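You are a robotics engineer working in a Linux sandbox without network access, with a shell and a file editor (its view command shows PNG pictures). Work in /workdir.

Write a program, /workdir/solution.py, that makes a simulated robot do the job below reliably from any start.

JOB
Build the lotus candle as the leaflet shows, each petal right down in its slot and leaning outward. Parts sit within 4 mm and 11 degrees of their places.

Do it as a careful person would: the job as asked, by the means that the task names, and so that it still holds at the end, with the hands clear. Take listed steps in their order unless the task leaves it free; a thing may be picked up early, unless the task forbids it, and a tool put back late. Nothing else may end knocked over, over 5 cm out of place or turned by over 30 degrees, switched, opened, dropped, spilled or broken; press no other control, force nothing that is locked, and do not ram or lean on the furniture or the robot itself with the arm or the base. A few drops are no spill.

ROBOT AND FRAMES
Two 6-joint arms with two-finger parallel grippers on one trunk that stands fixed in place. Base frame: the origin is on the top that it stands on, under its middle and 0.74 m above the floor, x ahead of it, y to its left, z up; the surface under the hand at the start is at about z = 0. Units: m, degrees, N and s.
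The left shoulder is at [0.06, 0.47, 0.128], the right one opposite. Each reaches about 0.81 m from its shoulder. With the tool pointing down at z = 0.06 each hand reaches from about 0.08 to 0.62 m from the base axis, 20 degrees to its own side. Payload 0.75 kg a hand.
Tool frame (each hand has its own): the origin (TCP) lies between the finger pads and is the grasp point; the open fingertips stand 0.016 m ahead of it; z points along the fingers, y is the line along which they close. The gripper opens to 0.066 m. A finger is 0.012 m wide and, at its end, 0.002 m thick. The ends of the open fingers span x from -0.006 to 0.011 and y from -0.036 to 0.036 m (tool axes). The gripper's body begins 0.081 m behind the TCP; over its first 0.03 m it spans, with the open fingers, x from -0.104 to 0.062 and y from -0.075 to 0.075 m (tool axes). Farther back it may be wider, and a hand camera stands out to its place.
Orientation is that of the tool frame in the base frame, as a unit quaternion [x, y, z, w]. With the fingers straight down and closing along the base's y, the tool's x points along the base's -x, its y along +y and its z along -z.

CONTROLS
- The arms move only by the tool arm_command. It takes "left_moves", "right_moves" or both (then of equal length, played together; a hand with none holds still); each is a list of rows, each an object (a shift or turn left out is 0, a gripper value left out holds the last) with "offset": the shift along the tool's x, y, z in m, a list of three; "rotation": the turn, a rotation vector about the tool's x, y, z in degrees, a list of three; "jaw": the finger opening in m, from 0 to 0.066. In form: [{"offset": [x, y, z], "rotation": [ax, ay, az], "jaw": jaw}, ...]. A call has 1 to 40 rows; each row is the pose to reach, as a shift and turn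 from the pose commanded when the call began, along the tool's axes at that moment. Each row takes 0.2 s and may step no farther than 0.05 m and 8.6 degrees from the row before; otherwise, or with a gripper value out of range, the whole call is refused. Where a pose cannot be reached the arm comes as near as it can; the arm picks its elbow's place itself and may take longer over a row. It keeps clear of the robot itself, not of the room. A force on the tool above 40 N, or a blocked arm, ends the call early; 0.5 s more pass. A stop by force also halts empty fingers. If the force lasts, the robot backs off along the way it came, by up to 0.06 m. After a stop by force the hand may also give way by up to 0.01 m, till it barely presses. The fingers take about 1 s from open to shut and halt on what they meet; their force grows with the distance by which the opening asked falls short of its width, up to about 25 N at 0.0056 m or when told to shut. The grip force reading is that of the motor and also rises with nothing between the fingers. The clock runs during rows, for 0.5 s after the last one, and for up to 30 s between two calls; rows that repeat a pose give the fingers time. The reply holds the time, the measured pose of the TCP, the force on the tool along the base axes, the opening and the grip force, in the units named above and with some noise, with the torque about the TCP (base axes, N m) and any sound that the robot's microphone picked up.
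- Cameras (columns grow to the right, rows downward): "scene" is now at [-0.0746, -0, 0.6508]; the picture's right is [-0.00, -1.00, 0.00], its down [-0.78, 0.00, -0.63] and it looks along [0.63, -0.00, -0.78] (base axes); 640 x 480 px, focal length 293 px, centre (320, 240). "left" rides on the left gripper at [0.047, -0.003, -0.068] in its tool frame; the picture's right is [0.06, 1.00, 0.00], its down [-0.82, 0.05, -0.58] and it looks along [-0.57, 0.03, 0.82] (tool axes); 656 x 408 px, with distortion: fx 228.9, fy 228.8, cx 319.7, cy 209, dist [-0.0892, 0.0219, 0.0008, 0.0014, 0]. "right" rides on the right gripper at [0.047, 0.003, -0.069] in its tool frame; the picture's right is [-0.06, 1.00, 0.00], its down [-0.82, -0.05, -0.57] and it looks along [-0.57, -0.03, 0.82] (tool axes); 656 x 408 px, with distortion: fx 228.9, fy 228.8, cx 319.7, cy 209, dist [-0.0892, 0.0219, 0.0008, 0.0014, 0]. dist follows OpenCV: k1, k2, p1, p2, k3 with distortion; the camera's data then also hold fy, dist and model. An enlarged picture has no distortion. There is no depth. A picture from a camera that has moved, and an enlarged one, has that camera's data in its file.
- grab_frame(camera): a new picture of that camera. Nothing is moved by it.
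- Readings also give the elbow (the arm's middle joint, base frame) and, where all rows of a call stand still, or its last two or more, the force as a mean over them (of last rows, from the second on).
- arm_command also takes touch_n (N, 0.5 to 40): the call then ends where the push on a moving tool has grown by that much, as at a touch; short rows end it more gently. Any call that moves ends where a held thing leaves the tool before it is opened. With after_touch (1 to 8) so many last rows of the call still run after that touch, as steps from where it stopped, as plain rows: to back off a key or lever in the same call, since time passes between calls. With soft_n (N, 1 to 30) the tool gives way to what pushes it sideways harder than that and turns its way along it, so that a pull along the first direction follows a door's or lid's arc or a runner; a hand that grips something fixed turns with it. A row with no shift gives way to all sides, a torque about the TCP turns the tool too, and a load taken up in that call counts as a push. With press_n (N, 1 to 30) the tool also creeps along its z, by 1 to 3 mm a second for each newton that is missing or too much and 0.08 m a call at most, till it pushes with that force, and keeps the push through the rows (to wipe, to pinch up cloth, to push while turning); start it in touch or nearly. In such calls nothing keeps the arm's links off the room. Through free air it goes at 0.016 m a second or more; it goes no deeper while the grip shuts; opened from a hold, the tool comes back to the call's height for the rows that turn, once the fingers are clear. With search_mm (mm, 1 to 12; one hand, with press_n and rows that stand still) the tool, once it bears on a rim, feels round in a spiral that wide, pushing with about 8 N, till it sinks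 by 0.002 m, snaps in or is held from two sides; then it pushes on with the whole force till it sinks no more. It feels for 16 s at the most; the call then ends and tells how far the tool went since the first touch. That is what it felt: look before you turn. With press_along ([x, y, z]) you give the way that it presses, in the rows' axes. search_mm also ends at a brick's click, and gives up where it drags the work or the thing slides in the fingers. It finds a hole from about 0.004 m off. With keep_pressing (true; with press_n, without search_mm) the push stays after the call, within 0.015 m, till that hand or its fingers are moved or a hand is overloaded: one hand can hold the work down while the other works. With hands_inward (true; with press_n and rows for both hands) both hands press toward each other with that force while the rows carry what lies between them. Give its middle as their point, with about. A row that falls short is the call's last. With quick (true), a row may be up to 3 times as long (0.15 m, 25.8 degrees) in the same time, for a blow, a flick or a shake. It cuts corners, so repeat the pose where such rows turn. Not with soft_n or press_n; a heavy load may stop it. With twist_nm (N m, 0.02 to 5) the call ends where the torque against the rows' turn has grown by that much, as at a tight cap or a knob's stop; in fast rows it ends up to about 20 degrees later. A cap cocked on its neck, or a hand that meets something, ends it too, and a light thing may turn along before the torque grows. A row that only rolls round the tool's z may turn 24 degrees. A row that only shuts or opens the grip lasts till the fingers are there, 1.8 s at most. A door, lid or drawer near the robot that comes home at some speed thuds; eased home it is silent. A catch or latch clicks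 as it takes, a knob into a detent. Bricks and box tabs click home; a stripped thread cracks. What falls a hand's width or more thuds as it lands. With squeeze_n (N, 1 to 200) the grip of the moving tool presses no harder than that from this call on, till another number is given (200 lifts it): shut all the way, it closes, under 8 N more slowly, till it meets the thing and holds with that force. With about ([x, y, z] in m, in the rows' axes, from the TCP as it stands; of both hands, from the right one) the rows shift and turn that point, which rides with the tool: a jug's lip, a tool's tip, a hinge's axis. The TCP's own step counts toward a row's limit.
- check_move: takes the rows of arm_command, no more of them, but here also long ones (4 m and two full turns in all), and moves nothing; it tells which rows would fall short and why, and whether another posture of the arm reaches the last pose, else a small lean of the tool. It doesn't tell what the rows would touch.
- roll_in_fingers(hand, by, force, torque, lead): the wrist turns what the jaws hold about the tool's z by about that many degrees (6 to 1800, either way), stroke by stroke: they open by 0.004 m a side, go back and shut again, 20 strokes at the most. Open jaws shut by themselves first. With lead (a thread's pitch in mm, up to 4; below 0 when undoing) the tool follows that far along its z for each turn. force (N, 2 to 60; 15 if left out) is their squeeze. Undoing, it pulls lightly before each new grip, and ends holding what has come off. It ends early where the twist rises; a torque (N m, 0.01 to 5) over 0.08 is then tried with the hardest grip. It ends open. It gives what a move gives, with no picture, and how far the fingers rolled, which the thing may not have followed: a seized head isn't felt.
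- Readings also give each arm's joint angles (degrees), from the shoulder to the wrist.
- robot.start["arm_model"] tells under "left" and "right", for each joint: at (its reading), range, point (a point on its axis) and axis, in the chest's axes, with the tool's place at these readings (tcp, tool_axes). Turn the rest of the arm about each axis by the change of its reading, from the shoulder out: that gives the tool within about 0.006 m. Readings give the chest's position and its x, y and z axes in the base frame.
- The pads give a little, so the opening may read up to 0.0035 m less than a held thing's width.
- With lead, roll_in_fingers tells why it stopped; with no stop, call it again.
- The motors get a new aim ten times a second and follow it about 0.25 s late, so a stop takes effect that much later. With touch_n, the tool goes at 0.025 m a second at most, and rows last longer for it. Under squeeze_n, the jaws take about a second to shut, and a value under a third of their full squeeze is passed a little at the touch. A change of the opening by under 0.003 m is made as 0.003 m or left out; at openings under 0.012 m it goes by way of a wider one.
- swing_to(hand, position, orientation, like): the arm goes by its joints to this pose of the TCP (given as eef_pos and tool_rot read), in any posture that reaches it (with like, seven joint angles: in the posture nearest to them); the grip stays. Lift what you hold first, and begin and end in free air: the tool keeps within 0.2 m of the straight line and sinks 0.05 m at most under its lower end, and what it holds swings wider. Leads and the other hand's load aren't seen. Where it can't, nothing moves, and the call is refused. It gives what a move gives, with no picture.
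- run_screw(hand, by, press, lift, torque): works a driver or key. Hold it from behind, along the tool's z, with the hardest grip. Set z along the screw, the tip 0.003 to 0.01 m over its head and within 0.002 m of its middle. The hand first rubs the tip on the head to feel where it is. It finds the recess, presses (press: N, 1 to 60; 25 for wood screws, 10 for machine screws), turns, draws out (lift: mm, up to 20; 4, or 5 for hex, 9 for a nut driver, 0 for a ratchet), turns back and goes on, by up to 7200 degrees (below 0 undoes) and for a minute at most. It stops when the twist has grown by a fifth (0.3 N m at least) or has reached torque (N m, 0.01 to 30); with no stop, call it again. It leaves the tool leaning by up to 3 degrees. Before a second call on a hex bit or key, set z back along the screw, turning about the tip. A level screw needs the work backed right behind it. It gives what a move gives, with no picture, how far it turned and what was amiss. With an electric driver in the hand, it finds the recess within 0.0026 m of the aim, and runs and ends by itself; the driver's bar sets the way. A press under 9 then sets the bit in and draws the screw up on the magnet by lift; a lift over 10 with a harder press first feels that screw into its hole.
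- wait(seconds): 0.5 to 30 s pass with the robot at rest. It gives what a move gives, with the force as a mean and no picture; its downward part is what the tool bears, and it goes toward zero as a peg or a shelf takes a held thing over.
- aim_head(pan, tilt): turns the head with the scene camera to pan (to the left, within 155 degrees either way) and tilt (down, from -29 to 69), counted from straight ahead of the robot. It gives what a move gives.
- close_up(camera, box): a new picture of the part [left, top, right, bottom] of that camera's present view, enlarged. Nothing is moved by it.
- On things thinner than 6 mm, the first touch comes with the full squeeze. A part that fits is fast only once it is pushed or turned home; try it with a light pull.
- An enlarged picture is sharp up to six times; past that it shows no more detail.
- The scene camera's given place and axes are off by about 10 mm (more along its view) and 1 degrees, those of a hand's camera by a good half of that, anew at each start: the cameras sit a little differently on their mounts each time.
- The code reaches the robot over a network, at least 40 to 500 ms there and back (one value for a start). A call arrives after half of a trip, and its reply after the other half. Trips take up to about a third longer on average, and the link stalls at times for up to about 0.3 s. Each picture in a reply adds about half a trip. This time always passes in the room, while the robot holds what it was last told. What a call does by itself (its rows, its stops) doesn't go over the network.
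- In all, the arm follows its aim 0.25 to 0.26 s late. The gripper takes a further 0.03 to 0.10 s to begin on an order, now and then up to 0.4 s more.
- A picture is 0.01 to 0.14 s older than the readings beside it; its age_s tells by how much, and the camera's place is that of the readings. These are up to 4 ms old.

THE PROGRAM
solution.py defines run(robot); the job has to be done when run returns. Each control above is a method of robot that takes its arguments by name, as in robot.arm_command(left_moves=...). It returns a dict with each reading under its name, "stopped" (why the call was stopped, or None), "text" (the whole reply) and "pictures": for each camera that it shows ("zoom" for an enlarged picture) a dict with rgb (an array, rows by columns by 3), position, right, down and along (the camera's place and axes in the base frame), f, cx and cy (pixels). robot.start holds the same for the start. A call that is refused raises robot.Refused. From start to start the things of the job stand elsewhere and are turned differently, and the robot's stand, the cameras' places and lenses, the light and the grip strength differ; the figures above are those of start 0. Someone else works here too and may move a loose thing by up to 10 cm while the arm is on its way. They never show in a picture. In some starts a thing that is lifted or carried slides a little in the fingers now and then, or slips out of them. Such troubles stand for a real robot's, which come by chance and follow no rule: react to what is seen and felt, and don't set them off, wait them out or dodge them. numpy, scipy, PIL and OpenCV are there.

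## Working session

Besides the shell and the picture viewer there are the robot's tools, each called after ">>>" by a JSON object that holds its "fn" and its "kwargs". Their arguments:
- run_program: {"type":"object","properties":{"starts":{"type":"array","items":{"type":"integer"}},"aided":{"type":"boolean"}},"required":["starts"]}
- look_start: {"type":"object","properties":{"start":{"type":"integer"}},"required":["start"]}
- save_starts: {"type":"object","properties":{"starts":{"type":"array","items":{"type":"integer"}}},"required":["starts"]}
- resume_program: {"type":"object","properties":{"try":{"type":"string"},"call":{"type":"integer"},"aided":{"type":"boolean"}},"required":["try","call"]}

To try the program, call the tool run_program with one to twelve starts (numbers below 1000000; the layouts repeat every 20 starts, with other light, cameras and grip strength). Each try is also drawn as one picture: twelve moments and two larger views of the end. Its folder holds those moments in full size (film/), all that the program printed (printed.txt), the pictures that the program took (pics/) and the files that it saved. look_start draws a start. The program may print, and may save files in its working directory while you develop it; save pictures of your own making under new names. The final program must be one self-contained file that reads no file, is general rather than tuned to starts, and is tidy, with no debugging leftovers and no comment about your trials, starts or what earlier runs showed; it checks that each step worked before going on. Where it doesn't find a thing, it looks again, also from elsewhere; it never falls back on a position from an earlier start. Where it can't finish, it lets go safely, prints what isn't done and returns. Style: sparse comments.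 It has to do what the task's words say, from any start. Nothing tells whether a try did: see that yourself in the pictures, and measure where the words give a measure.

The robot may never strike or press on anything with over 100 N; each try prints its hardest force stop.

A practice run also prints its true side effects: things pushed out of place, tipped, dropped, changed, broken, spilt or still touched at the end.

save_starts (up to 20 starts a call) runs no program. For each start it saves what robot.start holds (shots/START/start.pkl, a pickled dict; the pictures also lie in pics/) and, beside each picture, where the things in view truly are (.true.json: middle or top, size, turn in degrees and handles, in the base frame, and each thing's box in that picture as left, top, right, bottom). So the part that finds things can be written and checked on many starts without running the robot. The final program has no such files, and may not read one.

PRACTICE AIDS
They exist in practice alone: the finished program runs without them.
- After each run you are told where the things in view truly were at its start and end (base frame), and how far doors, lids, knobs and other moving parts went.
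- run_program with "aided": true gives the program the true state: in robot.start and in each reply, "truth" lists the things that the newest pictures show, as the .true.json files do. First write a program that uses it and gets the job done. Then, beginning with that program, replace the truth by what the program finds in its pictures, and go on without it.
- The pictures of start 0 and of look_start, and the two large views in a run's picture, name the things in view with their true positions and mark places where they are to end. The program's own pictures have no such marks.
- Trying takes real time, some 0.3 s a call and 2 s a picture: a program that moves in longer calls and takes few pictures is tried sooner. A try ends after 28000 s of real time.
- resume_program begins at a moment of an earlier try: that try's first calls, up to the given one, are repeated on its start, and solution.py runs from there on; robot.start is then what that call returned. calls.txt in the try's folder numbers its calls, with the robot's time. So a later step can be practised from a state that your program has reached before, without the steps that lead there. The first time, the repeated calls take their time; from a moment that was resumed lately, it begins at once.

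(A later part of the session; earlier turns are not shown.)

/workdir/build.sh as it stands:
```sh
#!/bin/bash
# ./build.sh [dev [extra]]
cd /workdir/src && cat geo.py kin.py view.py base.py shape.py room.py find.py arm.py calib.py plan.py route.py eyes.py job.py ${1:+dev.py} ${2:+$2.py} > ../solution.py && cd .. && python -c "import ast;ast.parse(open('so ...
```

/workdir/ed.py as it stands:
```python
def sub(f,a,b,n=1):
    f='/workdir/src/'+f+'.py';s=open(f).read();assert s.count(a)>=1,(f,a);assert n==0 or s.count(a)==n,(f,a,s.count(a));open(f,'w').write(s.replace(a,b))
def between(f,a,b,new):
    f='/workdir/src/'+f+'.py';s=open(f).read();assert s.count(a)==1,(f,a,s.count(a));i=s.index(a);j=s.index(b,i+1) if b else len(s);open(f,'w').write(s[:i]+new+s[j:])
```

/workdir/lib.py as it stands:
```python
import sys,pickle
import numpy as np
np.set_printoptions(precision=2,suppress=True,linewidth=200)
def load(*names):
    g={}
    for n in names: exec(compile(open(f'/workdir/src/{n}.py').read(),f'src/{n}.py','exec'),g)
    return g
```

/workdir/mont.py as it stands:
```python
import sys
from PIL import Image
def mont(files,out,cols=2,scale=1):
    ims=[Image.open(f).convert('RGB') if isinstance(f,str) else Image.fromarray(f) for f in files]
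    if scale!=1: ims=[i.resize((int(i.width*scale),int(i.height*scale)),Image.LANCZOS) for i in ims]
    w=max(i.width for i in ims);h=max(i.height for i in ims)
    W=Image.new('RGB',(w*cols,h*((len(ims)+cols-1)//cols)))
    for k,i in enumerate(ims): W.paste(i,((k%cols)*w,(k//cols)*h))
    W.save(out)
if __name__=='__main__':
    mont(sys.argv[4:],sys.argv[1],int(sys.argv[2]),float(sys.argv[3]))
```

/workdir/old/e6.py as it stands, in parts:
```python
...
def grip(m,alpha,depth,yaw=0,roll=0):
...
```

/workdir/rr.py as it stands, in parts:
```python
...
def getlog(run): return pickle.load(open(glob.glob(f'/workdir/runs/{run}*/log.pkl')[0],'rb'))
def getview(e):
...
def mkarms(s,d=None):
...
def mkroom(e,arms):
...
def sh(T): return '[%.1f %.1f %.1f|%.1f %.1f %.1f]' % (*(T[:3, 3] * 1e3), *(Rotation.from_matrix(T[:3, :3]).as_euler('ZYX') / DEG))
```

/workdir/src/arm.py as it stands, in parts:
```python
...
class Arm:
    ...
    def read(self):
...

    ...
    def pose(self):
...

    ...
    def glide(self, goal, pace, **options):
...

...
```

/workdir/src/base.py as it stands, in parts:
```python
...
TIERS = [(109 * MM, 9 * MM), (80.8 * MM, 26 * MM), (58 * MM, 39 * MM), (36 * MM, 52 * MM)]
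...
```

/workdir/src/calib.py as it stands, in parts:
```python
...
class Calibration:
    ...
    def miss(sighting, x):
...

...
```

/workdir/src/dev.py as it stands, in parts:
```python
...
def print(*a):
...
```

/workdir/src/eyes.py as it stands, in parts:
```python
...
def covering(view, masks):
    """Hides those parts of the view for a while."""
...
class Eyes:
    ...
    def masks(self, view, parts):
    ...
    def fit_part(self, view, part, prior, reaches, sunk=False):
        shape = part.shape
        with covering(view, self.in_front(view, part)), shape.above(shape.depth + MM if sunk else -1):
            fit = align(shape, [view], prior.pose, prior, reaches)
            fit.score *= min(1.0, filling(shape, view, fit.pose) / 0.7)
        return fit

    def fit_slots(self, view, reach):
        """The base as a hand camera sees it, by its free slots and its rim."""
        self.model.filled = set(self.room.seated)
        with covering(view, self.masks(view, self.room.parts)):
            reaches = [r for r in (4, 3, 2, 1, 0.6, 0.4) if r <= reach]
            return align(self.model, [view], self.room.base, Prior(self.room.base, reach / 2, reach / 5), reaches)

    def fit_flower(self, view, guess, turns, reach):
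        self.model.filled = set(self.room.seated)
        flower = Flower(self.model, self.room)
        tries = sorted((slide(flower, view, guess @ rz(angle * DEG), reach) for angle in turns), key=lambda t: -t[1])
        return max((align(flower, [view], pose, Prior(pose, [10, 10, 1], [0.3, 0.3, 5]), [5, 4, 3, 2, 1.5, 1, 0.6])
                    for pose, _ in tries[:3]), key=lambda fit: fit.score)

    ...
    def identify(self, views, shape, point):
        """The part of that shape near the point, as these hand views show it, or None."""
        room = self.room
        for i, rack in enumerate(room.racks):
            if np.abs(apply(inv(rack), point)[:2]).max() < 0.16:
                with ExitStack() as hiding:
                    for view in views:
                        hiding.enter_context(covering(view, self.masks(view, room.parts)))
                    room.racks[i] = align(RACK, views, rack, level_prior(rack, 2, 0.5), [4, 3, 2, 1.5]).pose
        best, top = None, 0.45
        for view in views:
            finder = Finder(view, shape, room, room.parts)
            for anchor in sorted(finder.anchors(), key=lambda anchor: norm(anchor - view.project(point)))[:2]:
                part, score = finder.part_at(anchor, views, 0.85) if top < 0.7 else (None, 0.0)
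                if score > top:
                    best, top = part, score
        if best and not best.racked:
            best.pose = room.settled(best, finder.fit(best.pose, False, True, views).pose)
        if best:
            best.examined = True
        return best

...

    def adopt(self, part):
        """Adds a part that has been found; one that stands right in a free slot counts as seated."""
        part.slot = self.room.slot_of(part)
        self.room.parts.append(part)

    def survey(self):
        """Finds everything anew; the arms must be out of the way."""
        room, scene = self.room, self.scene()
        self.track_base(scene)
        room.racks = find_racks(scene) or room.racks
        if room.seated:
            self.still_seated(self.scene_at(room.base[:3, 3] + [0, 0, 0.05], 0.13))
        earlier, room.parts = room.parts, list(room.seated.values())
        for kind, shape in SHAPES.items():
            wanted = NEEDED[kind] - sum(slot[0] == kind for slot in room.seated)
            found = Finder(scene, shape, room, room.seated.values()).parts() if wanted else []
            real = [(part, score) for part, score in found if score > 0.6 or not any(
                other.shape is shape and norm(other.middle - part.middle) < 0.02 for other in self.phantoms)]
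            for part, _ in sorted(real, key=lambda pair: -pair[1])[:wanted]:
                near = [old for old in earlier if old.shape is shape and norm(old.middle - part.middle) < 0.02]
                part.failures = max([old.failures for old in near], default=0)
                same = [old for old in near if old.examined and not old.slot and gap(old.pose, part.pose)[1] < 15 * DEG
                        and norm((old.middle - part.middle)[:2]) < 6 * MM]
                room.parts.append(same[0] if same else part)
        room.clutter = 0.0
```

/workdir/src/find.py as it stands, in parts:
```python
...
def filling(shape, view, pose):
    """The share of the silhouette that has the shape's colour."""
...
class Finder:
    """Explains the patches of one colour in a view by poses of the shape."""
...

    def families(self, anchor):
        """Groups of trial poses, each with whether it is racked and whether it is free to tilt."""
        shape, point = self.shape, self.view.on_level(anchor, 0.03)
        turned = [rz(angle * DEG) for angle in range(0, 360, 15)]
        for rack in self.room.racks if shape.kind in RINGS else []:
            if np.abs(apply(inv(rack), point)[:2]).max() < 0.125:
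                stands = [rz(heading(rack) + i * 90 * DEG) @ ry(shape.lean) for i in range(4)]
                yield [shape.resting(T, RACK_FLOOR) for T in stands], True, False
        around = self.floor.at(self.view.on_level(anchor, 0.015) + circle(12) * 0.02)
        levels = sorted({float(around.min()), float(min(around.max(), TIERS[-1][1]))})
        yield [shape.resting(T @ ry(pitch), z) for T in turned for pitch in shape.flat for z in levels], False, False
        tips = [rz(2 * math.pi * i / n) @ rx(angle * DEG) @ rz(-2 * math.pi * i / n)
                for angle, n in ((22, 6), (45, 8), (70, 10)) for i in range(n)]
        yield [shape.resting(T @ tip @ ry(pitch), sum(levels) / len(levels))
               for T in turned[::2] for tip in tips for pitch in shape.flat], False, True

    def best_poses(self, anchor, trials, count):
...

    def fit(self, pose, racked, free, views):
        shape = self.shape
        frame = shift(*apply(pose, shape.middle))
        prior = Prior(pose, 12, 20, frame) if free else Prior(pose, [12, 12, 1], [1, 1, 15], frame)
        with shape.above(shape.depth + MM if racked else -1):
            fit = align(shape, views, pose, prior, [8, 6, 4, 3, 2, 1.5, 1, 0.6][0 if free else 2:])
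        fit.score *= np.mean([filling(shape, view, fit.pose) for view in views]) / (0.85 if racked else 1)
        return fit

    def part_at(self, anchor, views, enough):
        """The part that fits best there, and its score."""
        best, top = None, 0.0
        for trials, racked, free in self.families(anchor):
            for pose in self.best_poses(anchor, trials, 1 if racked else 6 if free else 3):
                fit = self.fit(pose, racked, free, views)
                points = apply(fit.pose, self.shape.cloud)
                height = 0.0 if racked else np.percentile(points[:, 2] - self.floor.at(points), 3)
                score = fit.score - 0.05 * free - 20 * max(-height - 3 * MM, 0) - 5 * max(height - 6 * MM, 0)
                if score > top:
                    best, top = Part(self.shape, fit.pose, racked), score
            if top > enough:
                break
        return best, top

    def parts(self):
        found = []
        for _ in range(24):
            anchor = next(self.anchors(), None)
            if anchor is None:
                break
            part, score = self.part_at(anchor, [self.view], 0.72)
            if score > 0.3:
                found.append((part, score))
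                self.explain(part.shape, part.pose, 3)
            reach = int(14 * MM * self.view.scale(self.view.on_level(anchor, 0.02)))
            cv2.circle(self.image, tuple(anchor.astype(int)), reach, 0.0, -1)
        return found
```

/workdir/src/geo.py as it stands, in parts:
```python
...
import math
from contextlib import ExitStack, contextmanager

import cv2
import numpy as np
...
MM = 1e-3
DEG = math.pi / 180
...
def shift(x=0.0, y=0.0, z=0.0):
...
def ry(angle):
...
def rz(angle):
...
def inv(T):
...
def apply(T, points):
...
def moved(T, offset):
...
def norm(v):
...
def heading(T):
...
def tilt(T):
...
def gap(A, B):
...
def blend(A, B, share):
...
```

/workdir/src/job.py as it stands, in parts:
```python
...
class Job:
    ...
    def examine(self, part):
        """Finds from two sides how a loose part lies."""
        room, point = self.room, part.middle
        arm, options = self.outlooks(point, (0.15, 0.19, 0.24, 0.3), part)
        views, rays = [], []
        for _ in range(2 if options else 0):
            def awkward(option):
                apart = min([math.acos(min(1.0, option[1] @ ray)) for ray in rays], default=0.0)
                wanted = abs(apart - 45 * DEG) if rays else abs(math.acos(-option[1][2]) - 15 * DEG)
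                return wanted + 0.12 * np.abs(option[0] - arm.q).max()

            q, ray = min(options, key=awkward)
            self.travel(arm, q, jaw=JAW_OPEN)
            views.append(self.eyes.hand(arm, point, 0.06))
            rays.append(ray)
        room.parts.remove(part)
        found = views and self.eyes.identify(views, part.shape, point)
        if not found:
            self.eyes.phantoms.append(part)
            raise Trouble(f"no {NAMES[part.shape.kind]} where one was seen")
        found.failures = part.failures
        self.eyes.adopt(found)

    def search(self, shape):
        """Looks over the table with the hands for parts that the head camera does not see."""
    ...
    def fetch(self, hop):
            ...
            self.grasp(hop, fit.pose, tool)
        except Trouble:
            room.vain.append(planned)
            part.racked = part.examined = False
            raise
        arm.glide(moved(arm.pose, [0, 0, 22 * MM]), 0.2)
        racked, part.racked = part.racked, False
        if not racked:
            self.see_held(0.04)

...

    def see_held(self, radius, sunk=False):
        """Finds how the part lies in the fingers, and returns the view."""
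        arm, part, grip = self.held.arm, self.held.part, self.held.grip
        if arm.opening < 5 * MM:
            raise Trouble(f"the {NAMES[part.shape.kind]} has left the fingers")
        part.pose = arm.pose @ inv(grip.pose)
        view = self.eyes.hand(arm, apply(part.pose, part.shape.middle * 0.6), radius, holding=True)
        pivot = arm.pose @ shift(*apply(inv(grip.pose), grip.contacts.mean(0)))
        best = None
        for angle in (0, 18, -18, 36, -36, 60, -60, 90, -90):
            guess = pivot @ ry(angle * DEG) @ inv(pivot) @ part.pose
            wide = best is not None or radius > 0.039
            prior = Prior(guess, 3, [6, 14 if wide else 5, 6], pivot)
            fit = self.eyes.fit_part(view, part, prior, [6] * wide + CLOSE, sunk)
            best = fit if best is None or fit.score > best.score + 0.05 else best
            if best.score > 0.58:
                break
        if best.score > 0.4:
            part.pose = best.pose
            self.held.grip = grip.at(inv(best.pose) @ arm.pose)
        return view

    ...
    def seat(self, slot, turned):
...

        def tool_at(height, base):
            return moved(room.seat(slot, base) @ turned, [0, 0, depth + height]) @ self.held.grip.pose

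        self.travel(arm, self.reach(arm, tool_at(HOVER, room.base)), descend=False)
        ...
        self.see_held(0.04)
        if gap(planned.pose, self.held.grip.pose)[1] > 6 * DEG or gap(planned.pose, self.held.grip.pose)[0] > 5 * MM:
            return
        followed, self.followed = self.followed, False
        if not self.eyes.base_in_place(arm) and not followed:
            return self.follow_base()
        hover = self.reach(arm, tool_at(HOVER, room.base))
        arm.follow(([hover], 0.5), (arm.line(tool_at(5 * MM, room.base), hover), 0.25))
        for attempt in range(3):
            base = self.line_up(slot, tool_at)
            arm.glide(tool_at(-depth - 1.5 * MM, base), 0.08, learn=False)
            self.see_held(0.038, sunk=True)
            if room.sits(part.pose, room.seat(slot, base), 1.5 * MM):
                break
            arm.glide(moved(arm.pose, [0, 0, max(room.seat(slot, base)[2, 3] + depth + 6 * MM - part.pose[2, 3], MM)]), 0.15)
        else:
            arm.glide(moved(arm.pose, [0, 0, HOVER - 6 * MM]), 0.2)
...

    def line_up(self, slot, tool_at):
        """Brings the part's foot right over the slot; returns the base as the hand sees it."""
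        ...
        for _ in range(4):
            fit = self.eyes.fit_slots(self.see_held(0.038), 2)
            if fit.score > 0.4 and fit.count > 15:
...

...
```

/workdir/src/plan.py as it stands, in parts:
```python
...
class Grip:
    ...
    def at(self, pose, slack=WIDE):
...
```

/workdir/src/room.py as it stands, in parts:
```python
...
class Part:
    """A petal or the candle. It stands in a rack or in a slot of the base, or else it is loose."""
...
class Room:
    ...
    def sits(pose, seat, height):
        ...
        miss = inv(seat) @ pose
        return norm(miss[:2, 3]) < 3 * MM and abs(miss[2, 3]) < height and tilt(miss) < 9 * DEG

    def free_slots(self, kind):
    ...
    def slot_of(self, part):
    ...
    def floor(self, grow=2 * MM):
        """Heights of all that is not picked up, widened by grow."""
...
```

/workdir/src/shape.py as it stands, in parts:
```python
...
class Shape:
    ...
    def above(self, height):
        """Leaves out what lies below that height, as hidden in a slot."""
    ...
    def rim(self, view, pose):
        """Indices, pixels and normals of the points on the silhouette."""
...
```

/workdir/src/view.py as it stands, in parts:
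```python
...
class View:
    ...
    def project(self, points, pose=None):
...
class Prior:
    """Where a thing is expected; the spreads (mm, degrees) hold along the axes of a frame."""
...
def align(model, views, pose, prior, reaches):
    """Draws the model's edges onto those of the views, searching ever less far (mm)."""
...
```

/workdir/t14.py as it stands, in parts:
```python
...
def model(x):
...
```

View /workdir/v/a.png

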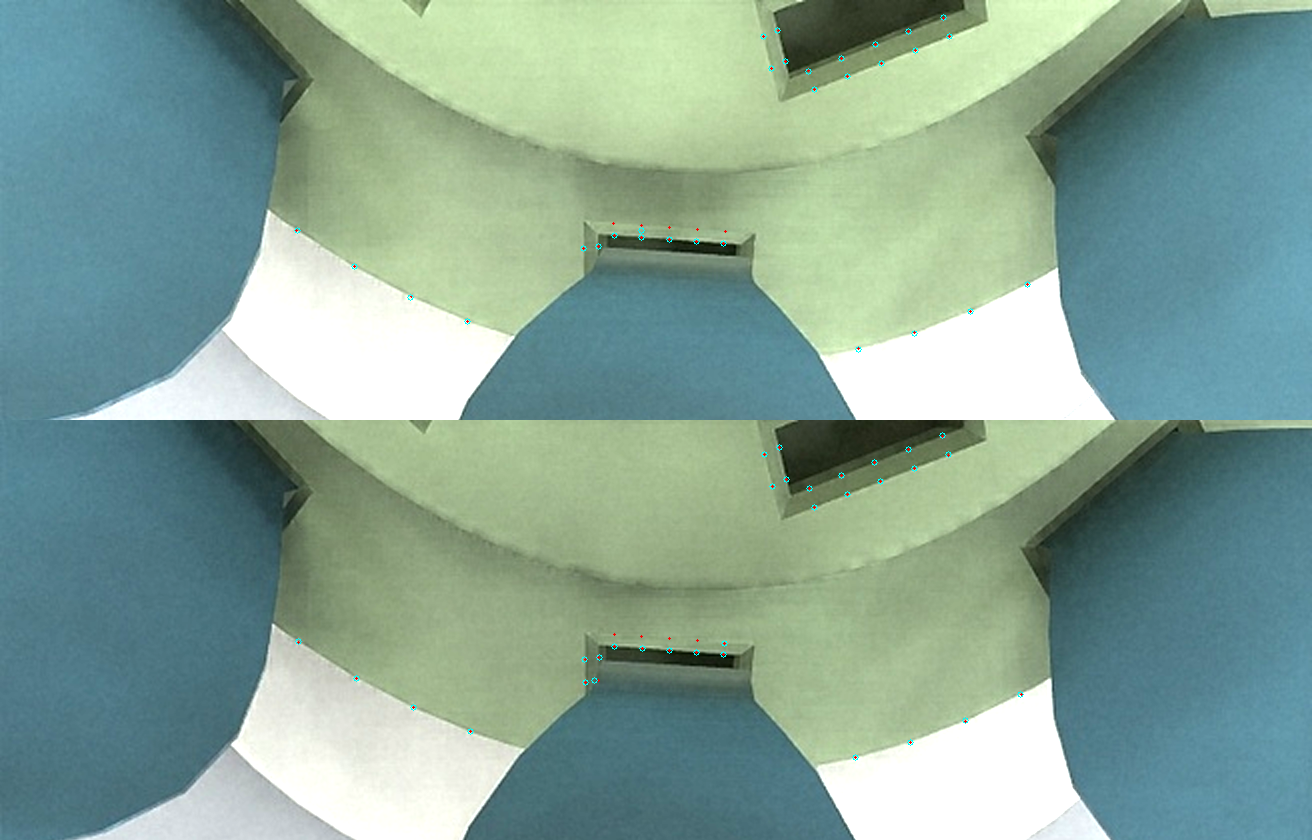

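```bash
cd /workdir; cat > t16.py <<'EOF'
from rr import *
import re
V={'old':((1,.4),[2,1,.6,.4],0),'a':((3,.5),[2,2,1,1,.6,.6,.4,.4],0),'b':((3,.5),[3,2,2,1,1,.6,.6,.4,.4],0),'c':((3,.5),[2,1.5,1,.6,.6,.4],1),'d':((2,.5),[2,1.5,1,.6,.6,.4],1)}
res=collections.defaultdict(list)
for run in sys.argv[1:]:
  d=getlog(run);arms=mkarms(int(run.split('start')[1]),d);fl=None
  for n,e in enumerate(d['log']):
    ks=[k for k,_ in e['fits']]
    if ks==['base'] and 'side' in e: fl=e['fits'][0][1]
    if 'base' not in ks or len(ks)<2 or 'side' not in e: continue
    v,im=getview(e);room=mkroom(e['room'],arms);ey=Eyes(arms[0].link,room)
    held=[P for k,P in e['fits'] if k!='base'][-1]
    min(room.parts,key=lambda p:norm(p.pose[:3,3]-held[:3,3])).pose=held
    ey.model.filled=set(room.seated);out={}
    with covering(v,ey.masks(v,room.parts)):
        for name,(pr,rs,usefl) in V.items():
            g=fl if usefl else room.base
            f=align(ey.model,[v],g,Prior(g,*pr),rs);out[name]=f
    loc=lambda f:apply(inv(f.pose),held[:3,3])*1e3
    best=max(out.values(),key=lambda f:f.score)
    for name,f in out.items(): res[name].append((f.score,f.count,*(loc(f)-loc(best))))
    if max(norm((loc(f)-loc(best))[:2]) for f in out.values())>.5: print(run,n,ks[0],best.count,' '.join('%s %.2f %s'%(k,f.score,np.round(loc(f)-loc(best),1)) for k,f in out.items()))
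for k,r in res.items():
    r=np.array(r);print(k,len(r),r[:,0].mean().round(3),np.percentile(r[:,0],[0,5,25]).round(2),np.abs(r[:,2:]).mean(0).round(2),np.abs(r[:,2:]).max(0).round(1),r[:,1].min())
EOF
python t16.py 021_start3 021_start16 021_start1/ 021_start18 2>&1 | tail -30
```

```text
021_start3 29 blue 83 old 0.49 [ 0.9  0.8 -1.4] a 0.84 [0. 0. 0.] b 0.84 [-0. -0.  0.] c 0.84 [-0.  0.  0.] d 0.84 [-0.  0.  0.]
021_start3 52 blue 30 old 0.90 [0. 0. 0.] a 0.88 [-0.   0.2  0.2] b 0.88 [-0.1  0.2  0.2] c 0.88 [-0.   0.1  0.2] d 0.80 [ 1.7  0.4 -0.6]
021_start3 53 blue 35 old 0.83 [0. 0. 0.] a 0.82 [-0.1  0.4  0.4] b 0.82 [-0.1  0.4  0.4] c 0.83 [0.3 0.8 0.8] d 0.77 [ 1.8  0.4 -0.4]
021_start3 54 blue 35 old 0.94 [0. 0. 0.] a 0.94 [-0.1  0.1  0.2] b 0.94 [-0.1  0.1  0.2] c 0.94 [-0.1  0.1  0.2] d 0.73 [ 1.8  0.4 -0.7]
021_start3 55 blue 29 old 1.00 [0. 0. 0.] a 1.00 [-0.1  0.4  0.5] b 1.00 [-0.1  0.4  0.5] c 0.90 [1.5 1.2 0.4] d 0.59 [ 3.3  1.  -1.1]
021_start3 57 blue 36 old 0.89 [0. 0. 0.] a 0.89 [-0.1  0.4  0.5] b 0.89 [-0.1  0.4  0.5] c 0.83 [0.1 0.5 0.5] d 0.71 [ 1.8  0.3 -0.5]
021_start3 69 blue 34 old 0.61 [ 0.1  1.3 -1.9] a 0.85 [0. 0. 0.] b 0.85 [-0. -0. -0.] c 0.85 [ 0.  0. -0.] d 0.85 [ 0.  0. -0.]
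021_start3 71 blue 36 old 0.62 [-0.   1.4 -0.7] a 0.81 [0. 0. 0.] b 0.81 [ 0. -0.  0.] c 0.81 [-0.  0. -0.] d 0.81 [ 0.  0. -0.]
021_start3 72 blue 34 old 0.64 [ 0.1  1.4 -2. ] a 0.65 [-0.   1.3 -2.3] b 0.82 [0. 0. 0.] c 0.82 [-0.  0. -0.] d 0.82 [-0.  0. -0.]
021_start3 74 blue 36 old 0.63 [-0.1  1.3 -2.6] a 0.86 [0. 0. 0.] b 0.86 [-0.  0. -0.] c 0.86 [ 0.  0. -0.] d 0.86 [ 0.   0.  -0.1]
021_start3 78 blue 37 old 0.64 [-0.   1.4 -2.2] a 0.86 [0. 0. 0.] b 0.86 [-0.  0. -0.] c 0.86 [0. 0. 0.] d 0.86 [-0.  0. -0.]
021_start3 79 blue 36 old 0.61 [-0.   1.4 -2. ] a 0.86 [0. 0. 0.] b 0.86 [0. 0. 0.] c 0.86 [-0.  0.  0.] d 0.86 [-0.  0. -0.]
021_start3 81 blue 36 old 0.61 [-0.   1.3 -2. ] a 0.86 [0. 0. 0.] b 0.86 [-0.  0. -0.] c 0.86 [0. 0. 0.] d 0.86 [-0. -0. -0.]
021_start3 92 blue 29 old 0.97 [0. 0. 0.] a 0.97 [0.2 0.2 0.6] b 0.97 [0.2 0.2 0.6] c 0.97 [0.3 0.4 0.9] d 0.97 [0.3 0.3 0.8]
021_start16 69 blue 24 old 0.54 [-0.9  0.3 -1.1] a 0.75 [0. 0. 0.] b 0.75 [-0. -0. -0.] c 0.75 [-0.   0.   0.1] d 0.75 [0.  0.  0.2]
021_start16 85 blue 27 old 0.96 [0. 0. 0.] a 0.93 [-0.5 -0.   0.6] b 0.93 [-0.5 -0.   0.6] c 0.93 [-0.7 -0.   0.7] d 0.93 [-0.6 -0.1  0.6]
021_start16 86 blue 23 old 0.87 [0. 0. 0.] a 0.87 [-0.7 -0.   0.8] b 0.87 [-0.7 -0.   0.8] c 0.87 [-0.9 -0.1  1. ] d 0.87 [-0.7 -0.1  0.8]
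021_start16 97 blue 30 old 0.93 [-0.1 -0.3 -0.6] a 0.97 [0. 0. 0.] b 0.97 [-0. -0. -0.] c 0.23 [ 6.2 -3.9 -0.7] d 0.19 [ 6.1 -4.  -1. ]
021_start16 98 blue 32 old 0.97 [0. 0. 0.] a 0.97 [0.1 0.2 0.4] b 0.97 [0.1 0.2 0.4] c 0.25 [ 6.2 -3.6 -0.2] d 0.22 [ 6.1 -3.7 -0.4]
Traceback (most recent call last):
  File "/workdir/t16.py", line 6, in <module>
    d=getlog(run);arms=mkarms(int(run.split('start')[1]),d);fl=None
  File "/workdir/rr.py", line 6, in getlog
    def getlog(run): return pickle.load(open(glob.glob(f'/workdir/runs/{run}*/log.pkl')[0],'rb'))
                                             ~~~~~~~~~~~~~~~~~~~~~~~~~~~~~~~~~~~~~~~~~~^^^
IndexError: list index out of range
```

```bash
cd /workdir; cat > /tmp/e.py <<'EOF'
import sys; sys.path.insert(0,'/workdir')
from ed import *
between('eyes','    def fit_slots(self','    def fit_flower','''    def fit_slots(self, view):
        """The base as a hand camera sees it, by its free slots and its rim."""
        self.model.filled = set(self.room.seated)
        prior = Prior(self.room.base, [3, 3, 2], 0.5)
        with covering(view, self.masks(view, self.room.parts)):
            return align(self.model, [view], prior.pose, prior, [3, 2, 2, 1, 1, 0.6, 0.6, 0.4, 0.4])

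''')
sub('job','fit_slots(self.see_held(0.038), 2)','fit_slots(self.see_held(wide=False))')
sub('job','self.see_held(0.038, sunk=True)','self.see_held(wide=False, sunk=True)')
sub('job','self.see_held(0.04)','self.see_held()',0)
sub('job','def see_held(self, radius, sunk=False):','def see_held(self, wide=True, sunk=False):')
sub('job','part.shape.middle * 0.6), radius, holding=True)','part.shape.middle * 0.45), 0.046, holding=True)')
sub('job','''            wide = best is not None or radius > 0.039
''','''            wide = wide or best is not None
''')
sub('job','''        for attempt in range(3):
            base = self.line_up(slot, tool_at)
            arm.glide(tool_at(-depth - 1.5 * MM, base), 0.08, learn=False)
''','''        for nudge in (0, 0, 0.9 * MM, -0.9 * MM):
            base = self.line_up(partial(tool_at, nudge=nudge))
            arm.glide(tool_at(-depth - 1.5 * MM, base, nudge), 0.08, learn=False)
''')
sub('job','''        def tool_at(height, base):
            return moved(room.seat(slot, base) @ turned, [0, 0, depth + height]) @ self.held.grip.pose
''','''        def tool_at(height, base, nudge=0.0):
            return room.seat(slot, base) @ shift(0, nudge, depth + height) @ turned @ self.held.grip.pose
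''')
sub('job','def line_up(self, slot, tool_at):','def line_up(self, tool_at):')
sub('geo','from contextlib import ExitStack, contextmanager\n','from contextlib import ExitStack, contextmanager\nfrom functools import partial\n')
sub('room','abs(miss[2, 3]) < height and','-4 * MM < miss[2, 3] < height and')
between('find','    def fit(self, pose, racked','    def part_at','''    def fit(self, pose, racked, free, views):
        shape = self.shape
        frame = shift(*apply(pose, shape.middle))
        prior = Prior(pose, 12, 20, frame) if free else Prior(pose, [12, 12, 1], [1, 1, 15], frame)
        with shape.above(shape.depth + MM if racked else -1):
            fit = align(shape, views, pose, prior, [8, 6, 4, 3, 2, 1.5, 1, 0.6][0 if free else 2:])
            if len(views) == 2:
                a, b = (align(shape, [view], fit.pose, Prior(fit.pose, 3, 2, frame), [3, 2, 1, 0.6]) for view in views)
                far, turned = gap(a.pose @ shift(*shape.middle), b.pose @ shift(*shape.middle))
                score = (a.score + b.score) / 2 - max(far / (10 * MM) - 0.4, 0) - max(turned / (20 * DEG) - 0.2, 0)
                if score > fit.score:
                    fit.pose, fit.score = blend(a.pose, b.pose, 0.5), score
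        fit.score *= np.mean([filling(shape, view, fit.pose) for view in views]) / (0.85 if racked else 1)
        return fit

''')
EOF
python /tmp/e.py; cat > t17.py <<'EOF'
# re-run identify on logged view pairs
from rr import *
import re
for run in sys.argv[1:]:
  for f in sorted(glob.glob(f'/workdir/runs/{run}/dev.txt')):
    d=pickle.load(open(f.replace('dev.txt','log.pkl'),'rb'));s=int(re.search(r'start(\d+)',f).group(1));arms=mkarms(s,d);L=open(f).read().split('\n')
    for i,l in enumerate(L):
        m=re.search(r'identify \d+s \[(\d+), (\d+)\] (.*)',l)
        if not m: continue
        ns=[int(m.group(1)),int(m.group(2))];vs=[getview(d['log'][n])[0] for n in ns];room=mkroom(d['log'][ns[0]]['room'],arms);ey=Eyes(arms[0].link,room)
        p=min([p for p in room.parts if not p.slot and not p.examined and not p.racked],key=lambda p:sum(norm(v.project(p.middle)-v.size/2) for v in vs));room.parts.remove(p)
        sc=[];o=Finder.part_at
        def pa(self,*a):
            r=o(self,*a);sc.append(round(r[1],2));return r
        Finder.part_at=pa;t=time.time();r=ey.identify(vs,p.shape,p.middle);Finder.part_at=o
        print(s,ns,p.shape.kind,L[i-1][-4:],m.group(3),'->',[float(x) for x in sc],r and (sh(r.pose),r.racked),'%.1fs'%(time.time()-t))
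EOF
python t17.py '021*'
```

```text
1 [23, 24] blue 0.76 ('[283.9 469.6 3.3|-90.8 55.0 3.0]', False) -> [0.97] ('[283.8 469.9 1.6|-92.1 53.3 1.0]', False) 0.6s
1 [25, 26] blue 0.97 ('[445.2 428.9 1.6|-69.9 53.2 0.7]', False) -> [0.97] ('[445.2 428.9 1.6|-69.8 53.2 0.8]', False) 0.4s
1 [157, 158] wax 0.66 ('[133.4 -64.4 0.1|148.4 0.4 0.5]', False) -> [0.84] ('[132.4 -63.9 0.2|159.7 -0.6 0.4]', False) 1.4s
16 [22, 23] blue 0.94 ('[546.1 168.1 -2.1|-44.6 53.1 -0.5]', False) -> [0.92] ('[546.1 168.1 -2.2|-44.6 53.0 -0.5]', False) 0.4s
16 [104, 105] pink 0.93 ('[211.6 -443.4 2.1|-113.8 68.0 -1.8]', False) -> [0.88] ('[211.4 -443.1 2.1|-112.6 67.8 -0.8]', False) 0.5s
16 [142, 143] pink 0.93 ('[216.0 -471.4 2.1|-66.0 67.6 2.0]', False) -> [0.88] ('[216.1 -471.4 2.1|-65.3 67.5 2.7]', False) 0.3s
16 [183, 184] wax 0.59 ('[172.0 -124.8 0.0|-18.8 -0.1 -0.1]', False) -> [0.81] ('[171.1 -123.7 0.1|97.6 0.2 0.5]', False) 0.9s
18 [22, 23] blue 0.86 ('[277.4 357.0 1.5|-103.6 27.9 6.0]', False) -> [0.83] ('[277.5 356.9 1.5|-104.0 27.7 6.0]', False) 1.0s
18 [24, 25] blue 0.93 ('[544.0 213.9 1.5|-83.9 52.9 -0.4]', False) -> [0.92] ('[544.0 213.9 1.5|-83.6 52.8 -0.0]', False) 0.3s
18 [59, 60] blue 0.89 ('[136.8 217.8 0.8|12.4 25.4 0.0]', False) -> [0.47, 0.88] ('[136.9 217.6 0.8|12.2 25.3 -0.2]', False) 1.8s
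18 [96, 97] pink 0.94 ('[268.3 -516.8 2.0|-87.4 66.9 0.4]', False) -> [0.91] ('[268.2 -516.8 2.0|-87.2 67.2 0.4]', False) 0.3s
18 [165, 166] wax 0.91 ('[180.8 -262.3 0.0|90.6 0.0 0.0]', False) -> [0.84] ('[180.9 -262.2 0.0|-10.2 -0.0 0.1]', False) 0.9s
3 [22, 23] blue 0.65 ('[303.8 405.7 1.6|132.0 53.0 0.8]', False) -> [0.94] ('[303.8 406.1 1.5|131.6 52.9 -0.3]', False) 0.3s
3 [24, 25] blue 0.83 ('[117.2 311.3 1.8|60.2 53.0 3.2]', False) -> [0.97] ('[117.4 311.3 1.6|58.7 52.7 0.7]', False) 0.3s
3 [87, 88] blue 0.64 ('[223.1 -50.0 13.7|160.8 2.4 -0.3]', False) -> [0.46, 0.65] ('[223.2 -50.0 13.4|160.3 2.8 -0.6]', False) 1.7s
3 [111, 112] pink 0.43 None -> [0.87] ('[184.8 -243.1 14.5|12.4 58.1 14.9]', False) 1.0s
3 [116, 117] pink 0.41 None -> [0.85] ('[184.8 -243.1 15.2|13.3 59.2 15.8]', False) 1.0s
3 [121, 122] pink 0.42 None -> [0.82] ('[184.9 -243.0 15.2|13.9 59.3 16.4]', False) 1.0s
3 [126, 127] pink 0.41 None -> [0.82] ('[184.8 -243.0 15.0|13.9 58.8 16.6]', False) 1.0s
3 [131, 132] pink 0.39 None -> [0.83] ('[184.8 -243.1 15.3|14.1 59.1 16.7]', False) 1.0s
3 [136, 137] pink 0.42 None -> [0.82] ('[184.7 -242.9 15.2|14.2 59.0 16.8]', False) 1.0s
3 [141, 142] pink 0.41 None -> [0.83] ('[184.8 -242.9 15.1|13.7 58.7 16.2]', False) 1.0s
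3 [146, 147] pink 0.43 None -> [0.81] ('[184.8 -242.9 15.2|13.7 59.1 16.2]', False) 1.0s
3 [151, 152] pink 0.46 ('[184.9 -242.6 16.4|15.0 59.3 19.0]', False) -> [0.9] ('[184.9 -243.1 14.2|9.0 58.2 11.2]', False) 1.0s
3 [223, 224] wax 0.71 ('[134.5 -73.2 0.2|171.4 -0.5 -0.5]', False) -> [0.8] ('[133.6 -72.9 0.4|90.4 -0.6 1.5]', False) 0.9s
```

```bash
cd /workdir; cat > /tmp/e.py <<'EOF'
import sys; sys.path.insert(0,'/workdir')
from ed import *
sub('find','''each with whether it is racked and whether it is free to tilt."""''','''each with whether it stands in a slot and whether it is free to tilt."""''')
sub('find','''        around = self.floor.at(''','''        seats = [self.room.seat(slot) for slot in self.room.free_slots(shape.kind)] if self.over_base(point) else []
        if seats:
            yield [shift(z=seat[2, 3]) @ rz(heading(seat)) @ ry(shape.lean) for seat in seats], True, False
        around = self.floor.at(''')
sub('find','''    def families(self''','''    def over_base(self, point):
        return norm((point - self.room.base[:3, 3])[:2]) < TIERS[0][0]

    def families(self''')
between('find','    def part_at','    def parts(self)','''    def part_at(self, anchor, views, enough):
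        """The part that fits best there, and its score."""
        best, top = None, 0.0
        for trials, sunk, free in self.families(anchor):
            for pose in self.best_poses(anchor, trials, 1 if sunk else 6 if free else 3):
                fit = self.fit(pose, sunk, free, views)
                points = apply(fit.pose, self.shape.cloud)
                height = 0.0 if sunk else np.percentile(points[:, 2] - self.floor.at(points), 3)
                score = fit.score - 0.05 * free - 20 * max(-height - 3 * MM, 0) - 5 * max(height - 6 * MM, 0)
                if score > top:
                    best, top = Part(self.shape, fit.pose, sunk and not self.over_base(fit.pose[:3, 3])), score
            if top > enough:
                break
        return best, top

''')
sub('find','def fit(self, pose, racked, free, views):','def fit(self, pose, sunk, free, views):')
sub('find','shape.depth + MM if racked else -1','shape.depth + MM if sunk else -1')
sub('find','(0.85 if racked else 1)','(0.85 if sunk else 1)')
sub('eyes','if best and not best.racked:','if best and not best.racked and not room.slot_of(best):')
sub('eyes','''    def adopt(self''','''    def missed(self, part):
        """How often such a part has been looked for in vain at its place."""
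        return sum(other.shape is part.shape and norm(other.middle - part.middle) < 0.02 for other in self.phantoms)

    def adopt(self''')
sub('eyes','''if score > 0.6 or not any(
                other.shape is shape and norm(other.middle - part.middle) < 0.02 for other in self.phantoms)]''','''if self.missed(part) < (4 if score > 0.6 else 1)]''')
sub('job','''        views, rays = [], []
        for _ in range(2 if options else 0):''','''        missed = self.eyes.missed(part)
        options = options[missed % 3::3] if missed and len(options) > 8 else options
        views, rays = [], []
        for _ in range(2 if options else 0):''')
sub('job','- 15 * DEG)','- (15 + 10 * missed) * DEG)')
EOF
python /tmp/e.py; python t17.py '021_start3' | grep -v pink; ./build.sh dev
```

```text
3 [22, 23] blue 0.65 ('[303.8 405.7 1.6|132.0 53.0 0.8]', False) -> [0.94] ('[303.8 406.1 1.5|131.6 52.9 -0.3]', False) 0.5s
3 [24, 25] blue 0.83 ('[117.2 311.3 1.8|60.2 53.0 3.2]', False) -> [0.97] ('[117.4 311.3 1.6|58.7 52.7 0.7]', False) 0.5s
3 [87, 88] blue 0.64 ('[223.1 -50.0 13.7|160.8 2.4 -0.3]', False) -> [1.15] ('[223.2 -50.0 13.3|160.2 2.8 -0.6]', False) 0.2s
3 [223, 224] wax 0.71 ('[134.5 -73.2 0.2|171.4 -0.5 -0.5]', False) -> [0.8] ('[133.6 -72.9 0.4|90.4 -0.6 1.5]', False) 0.8s
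2509 solution.py
```

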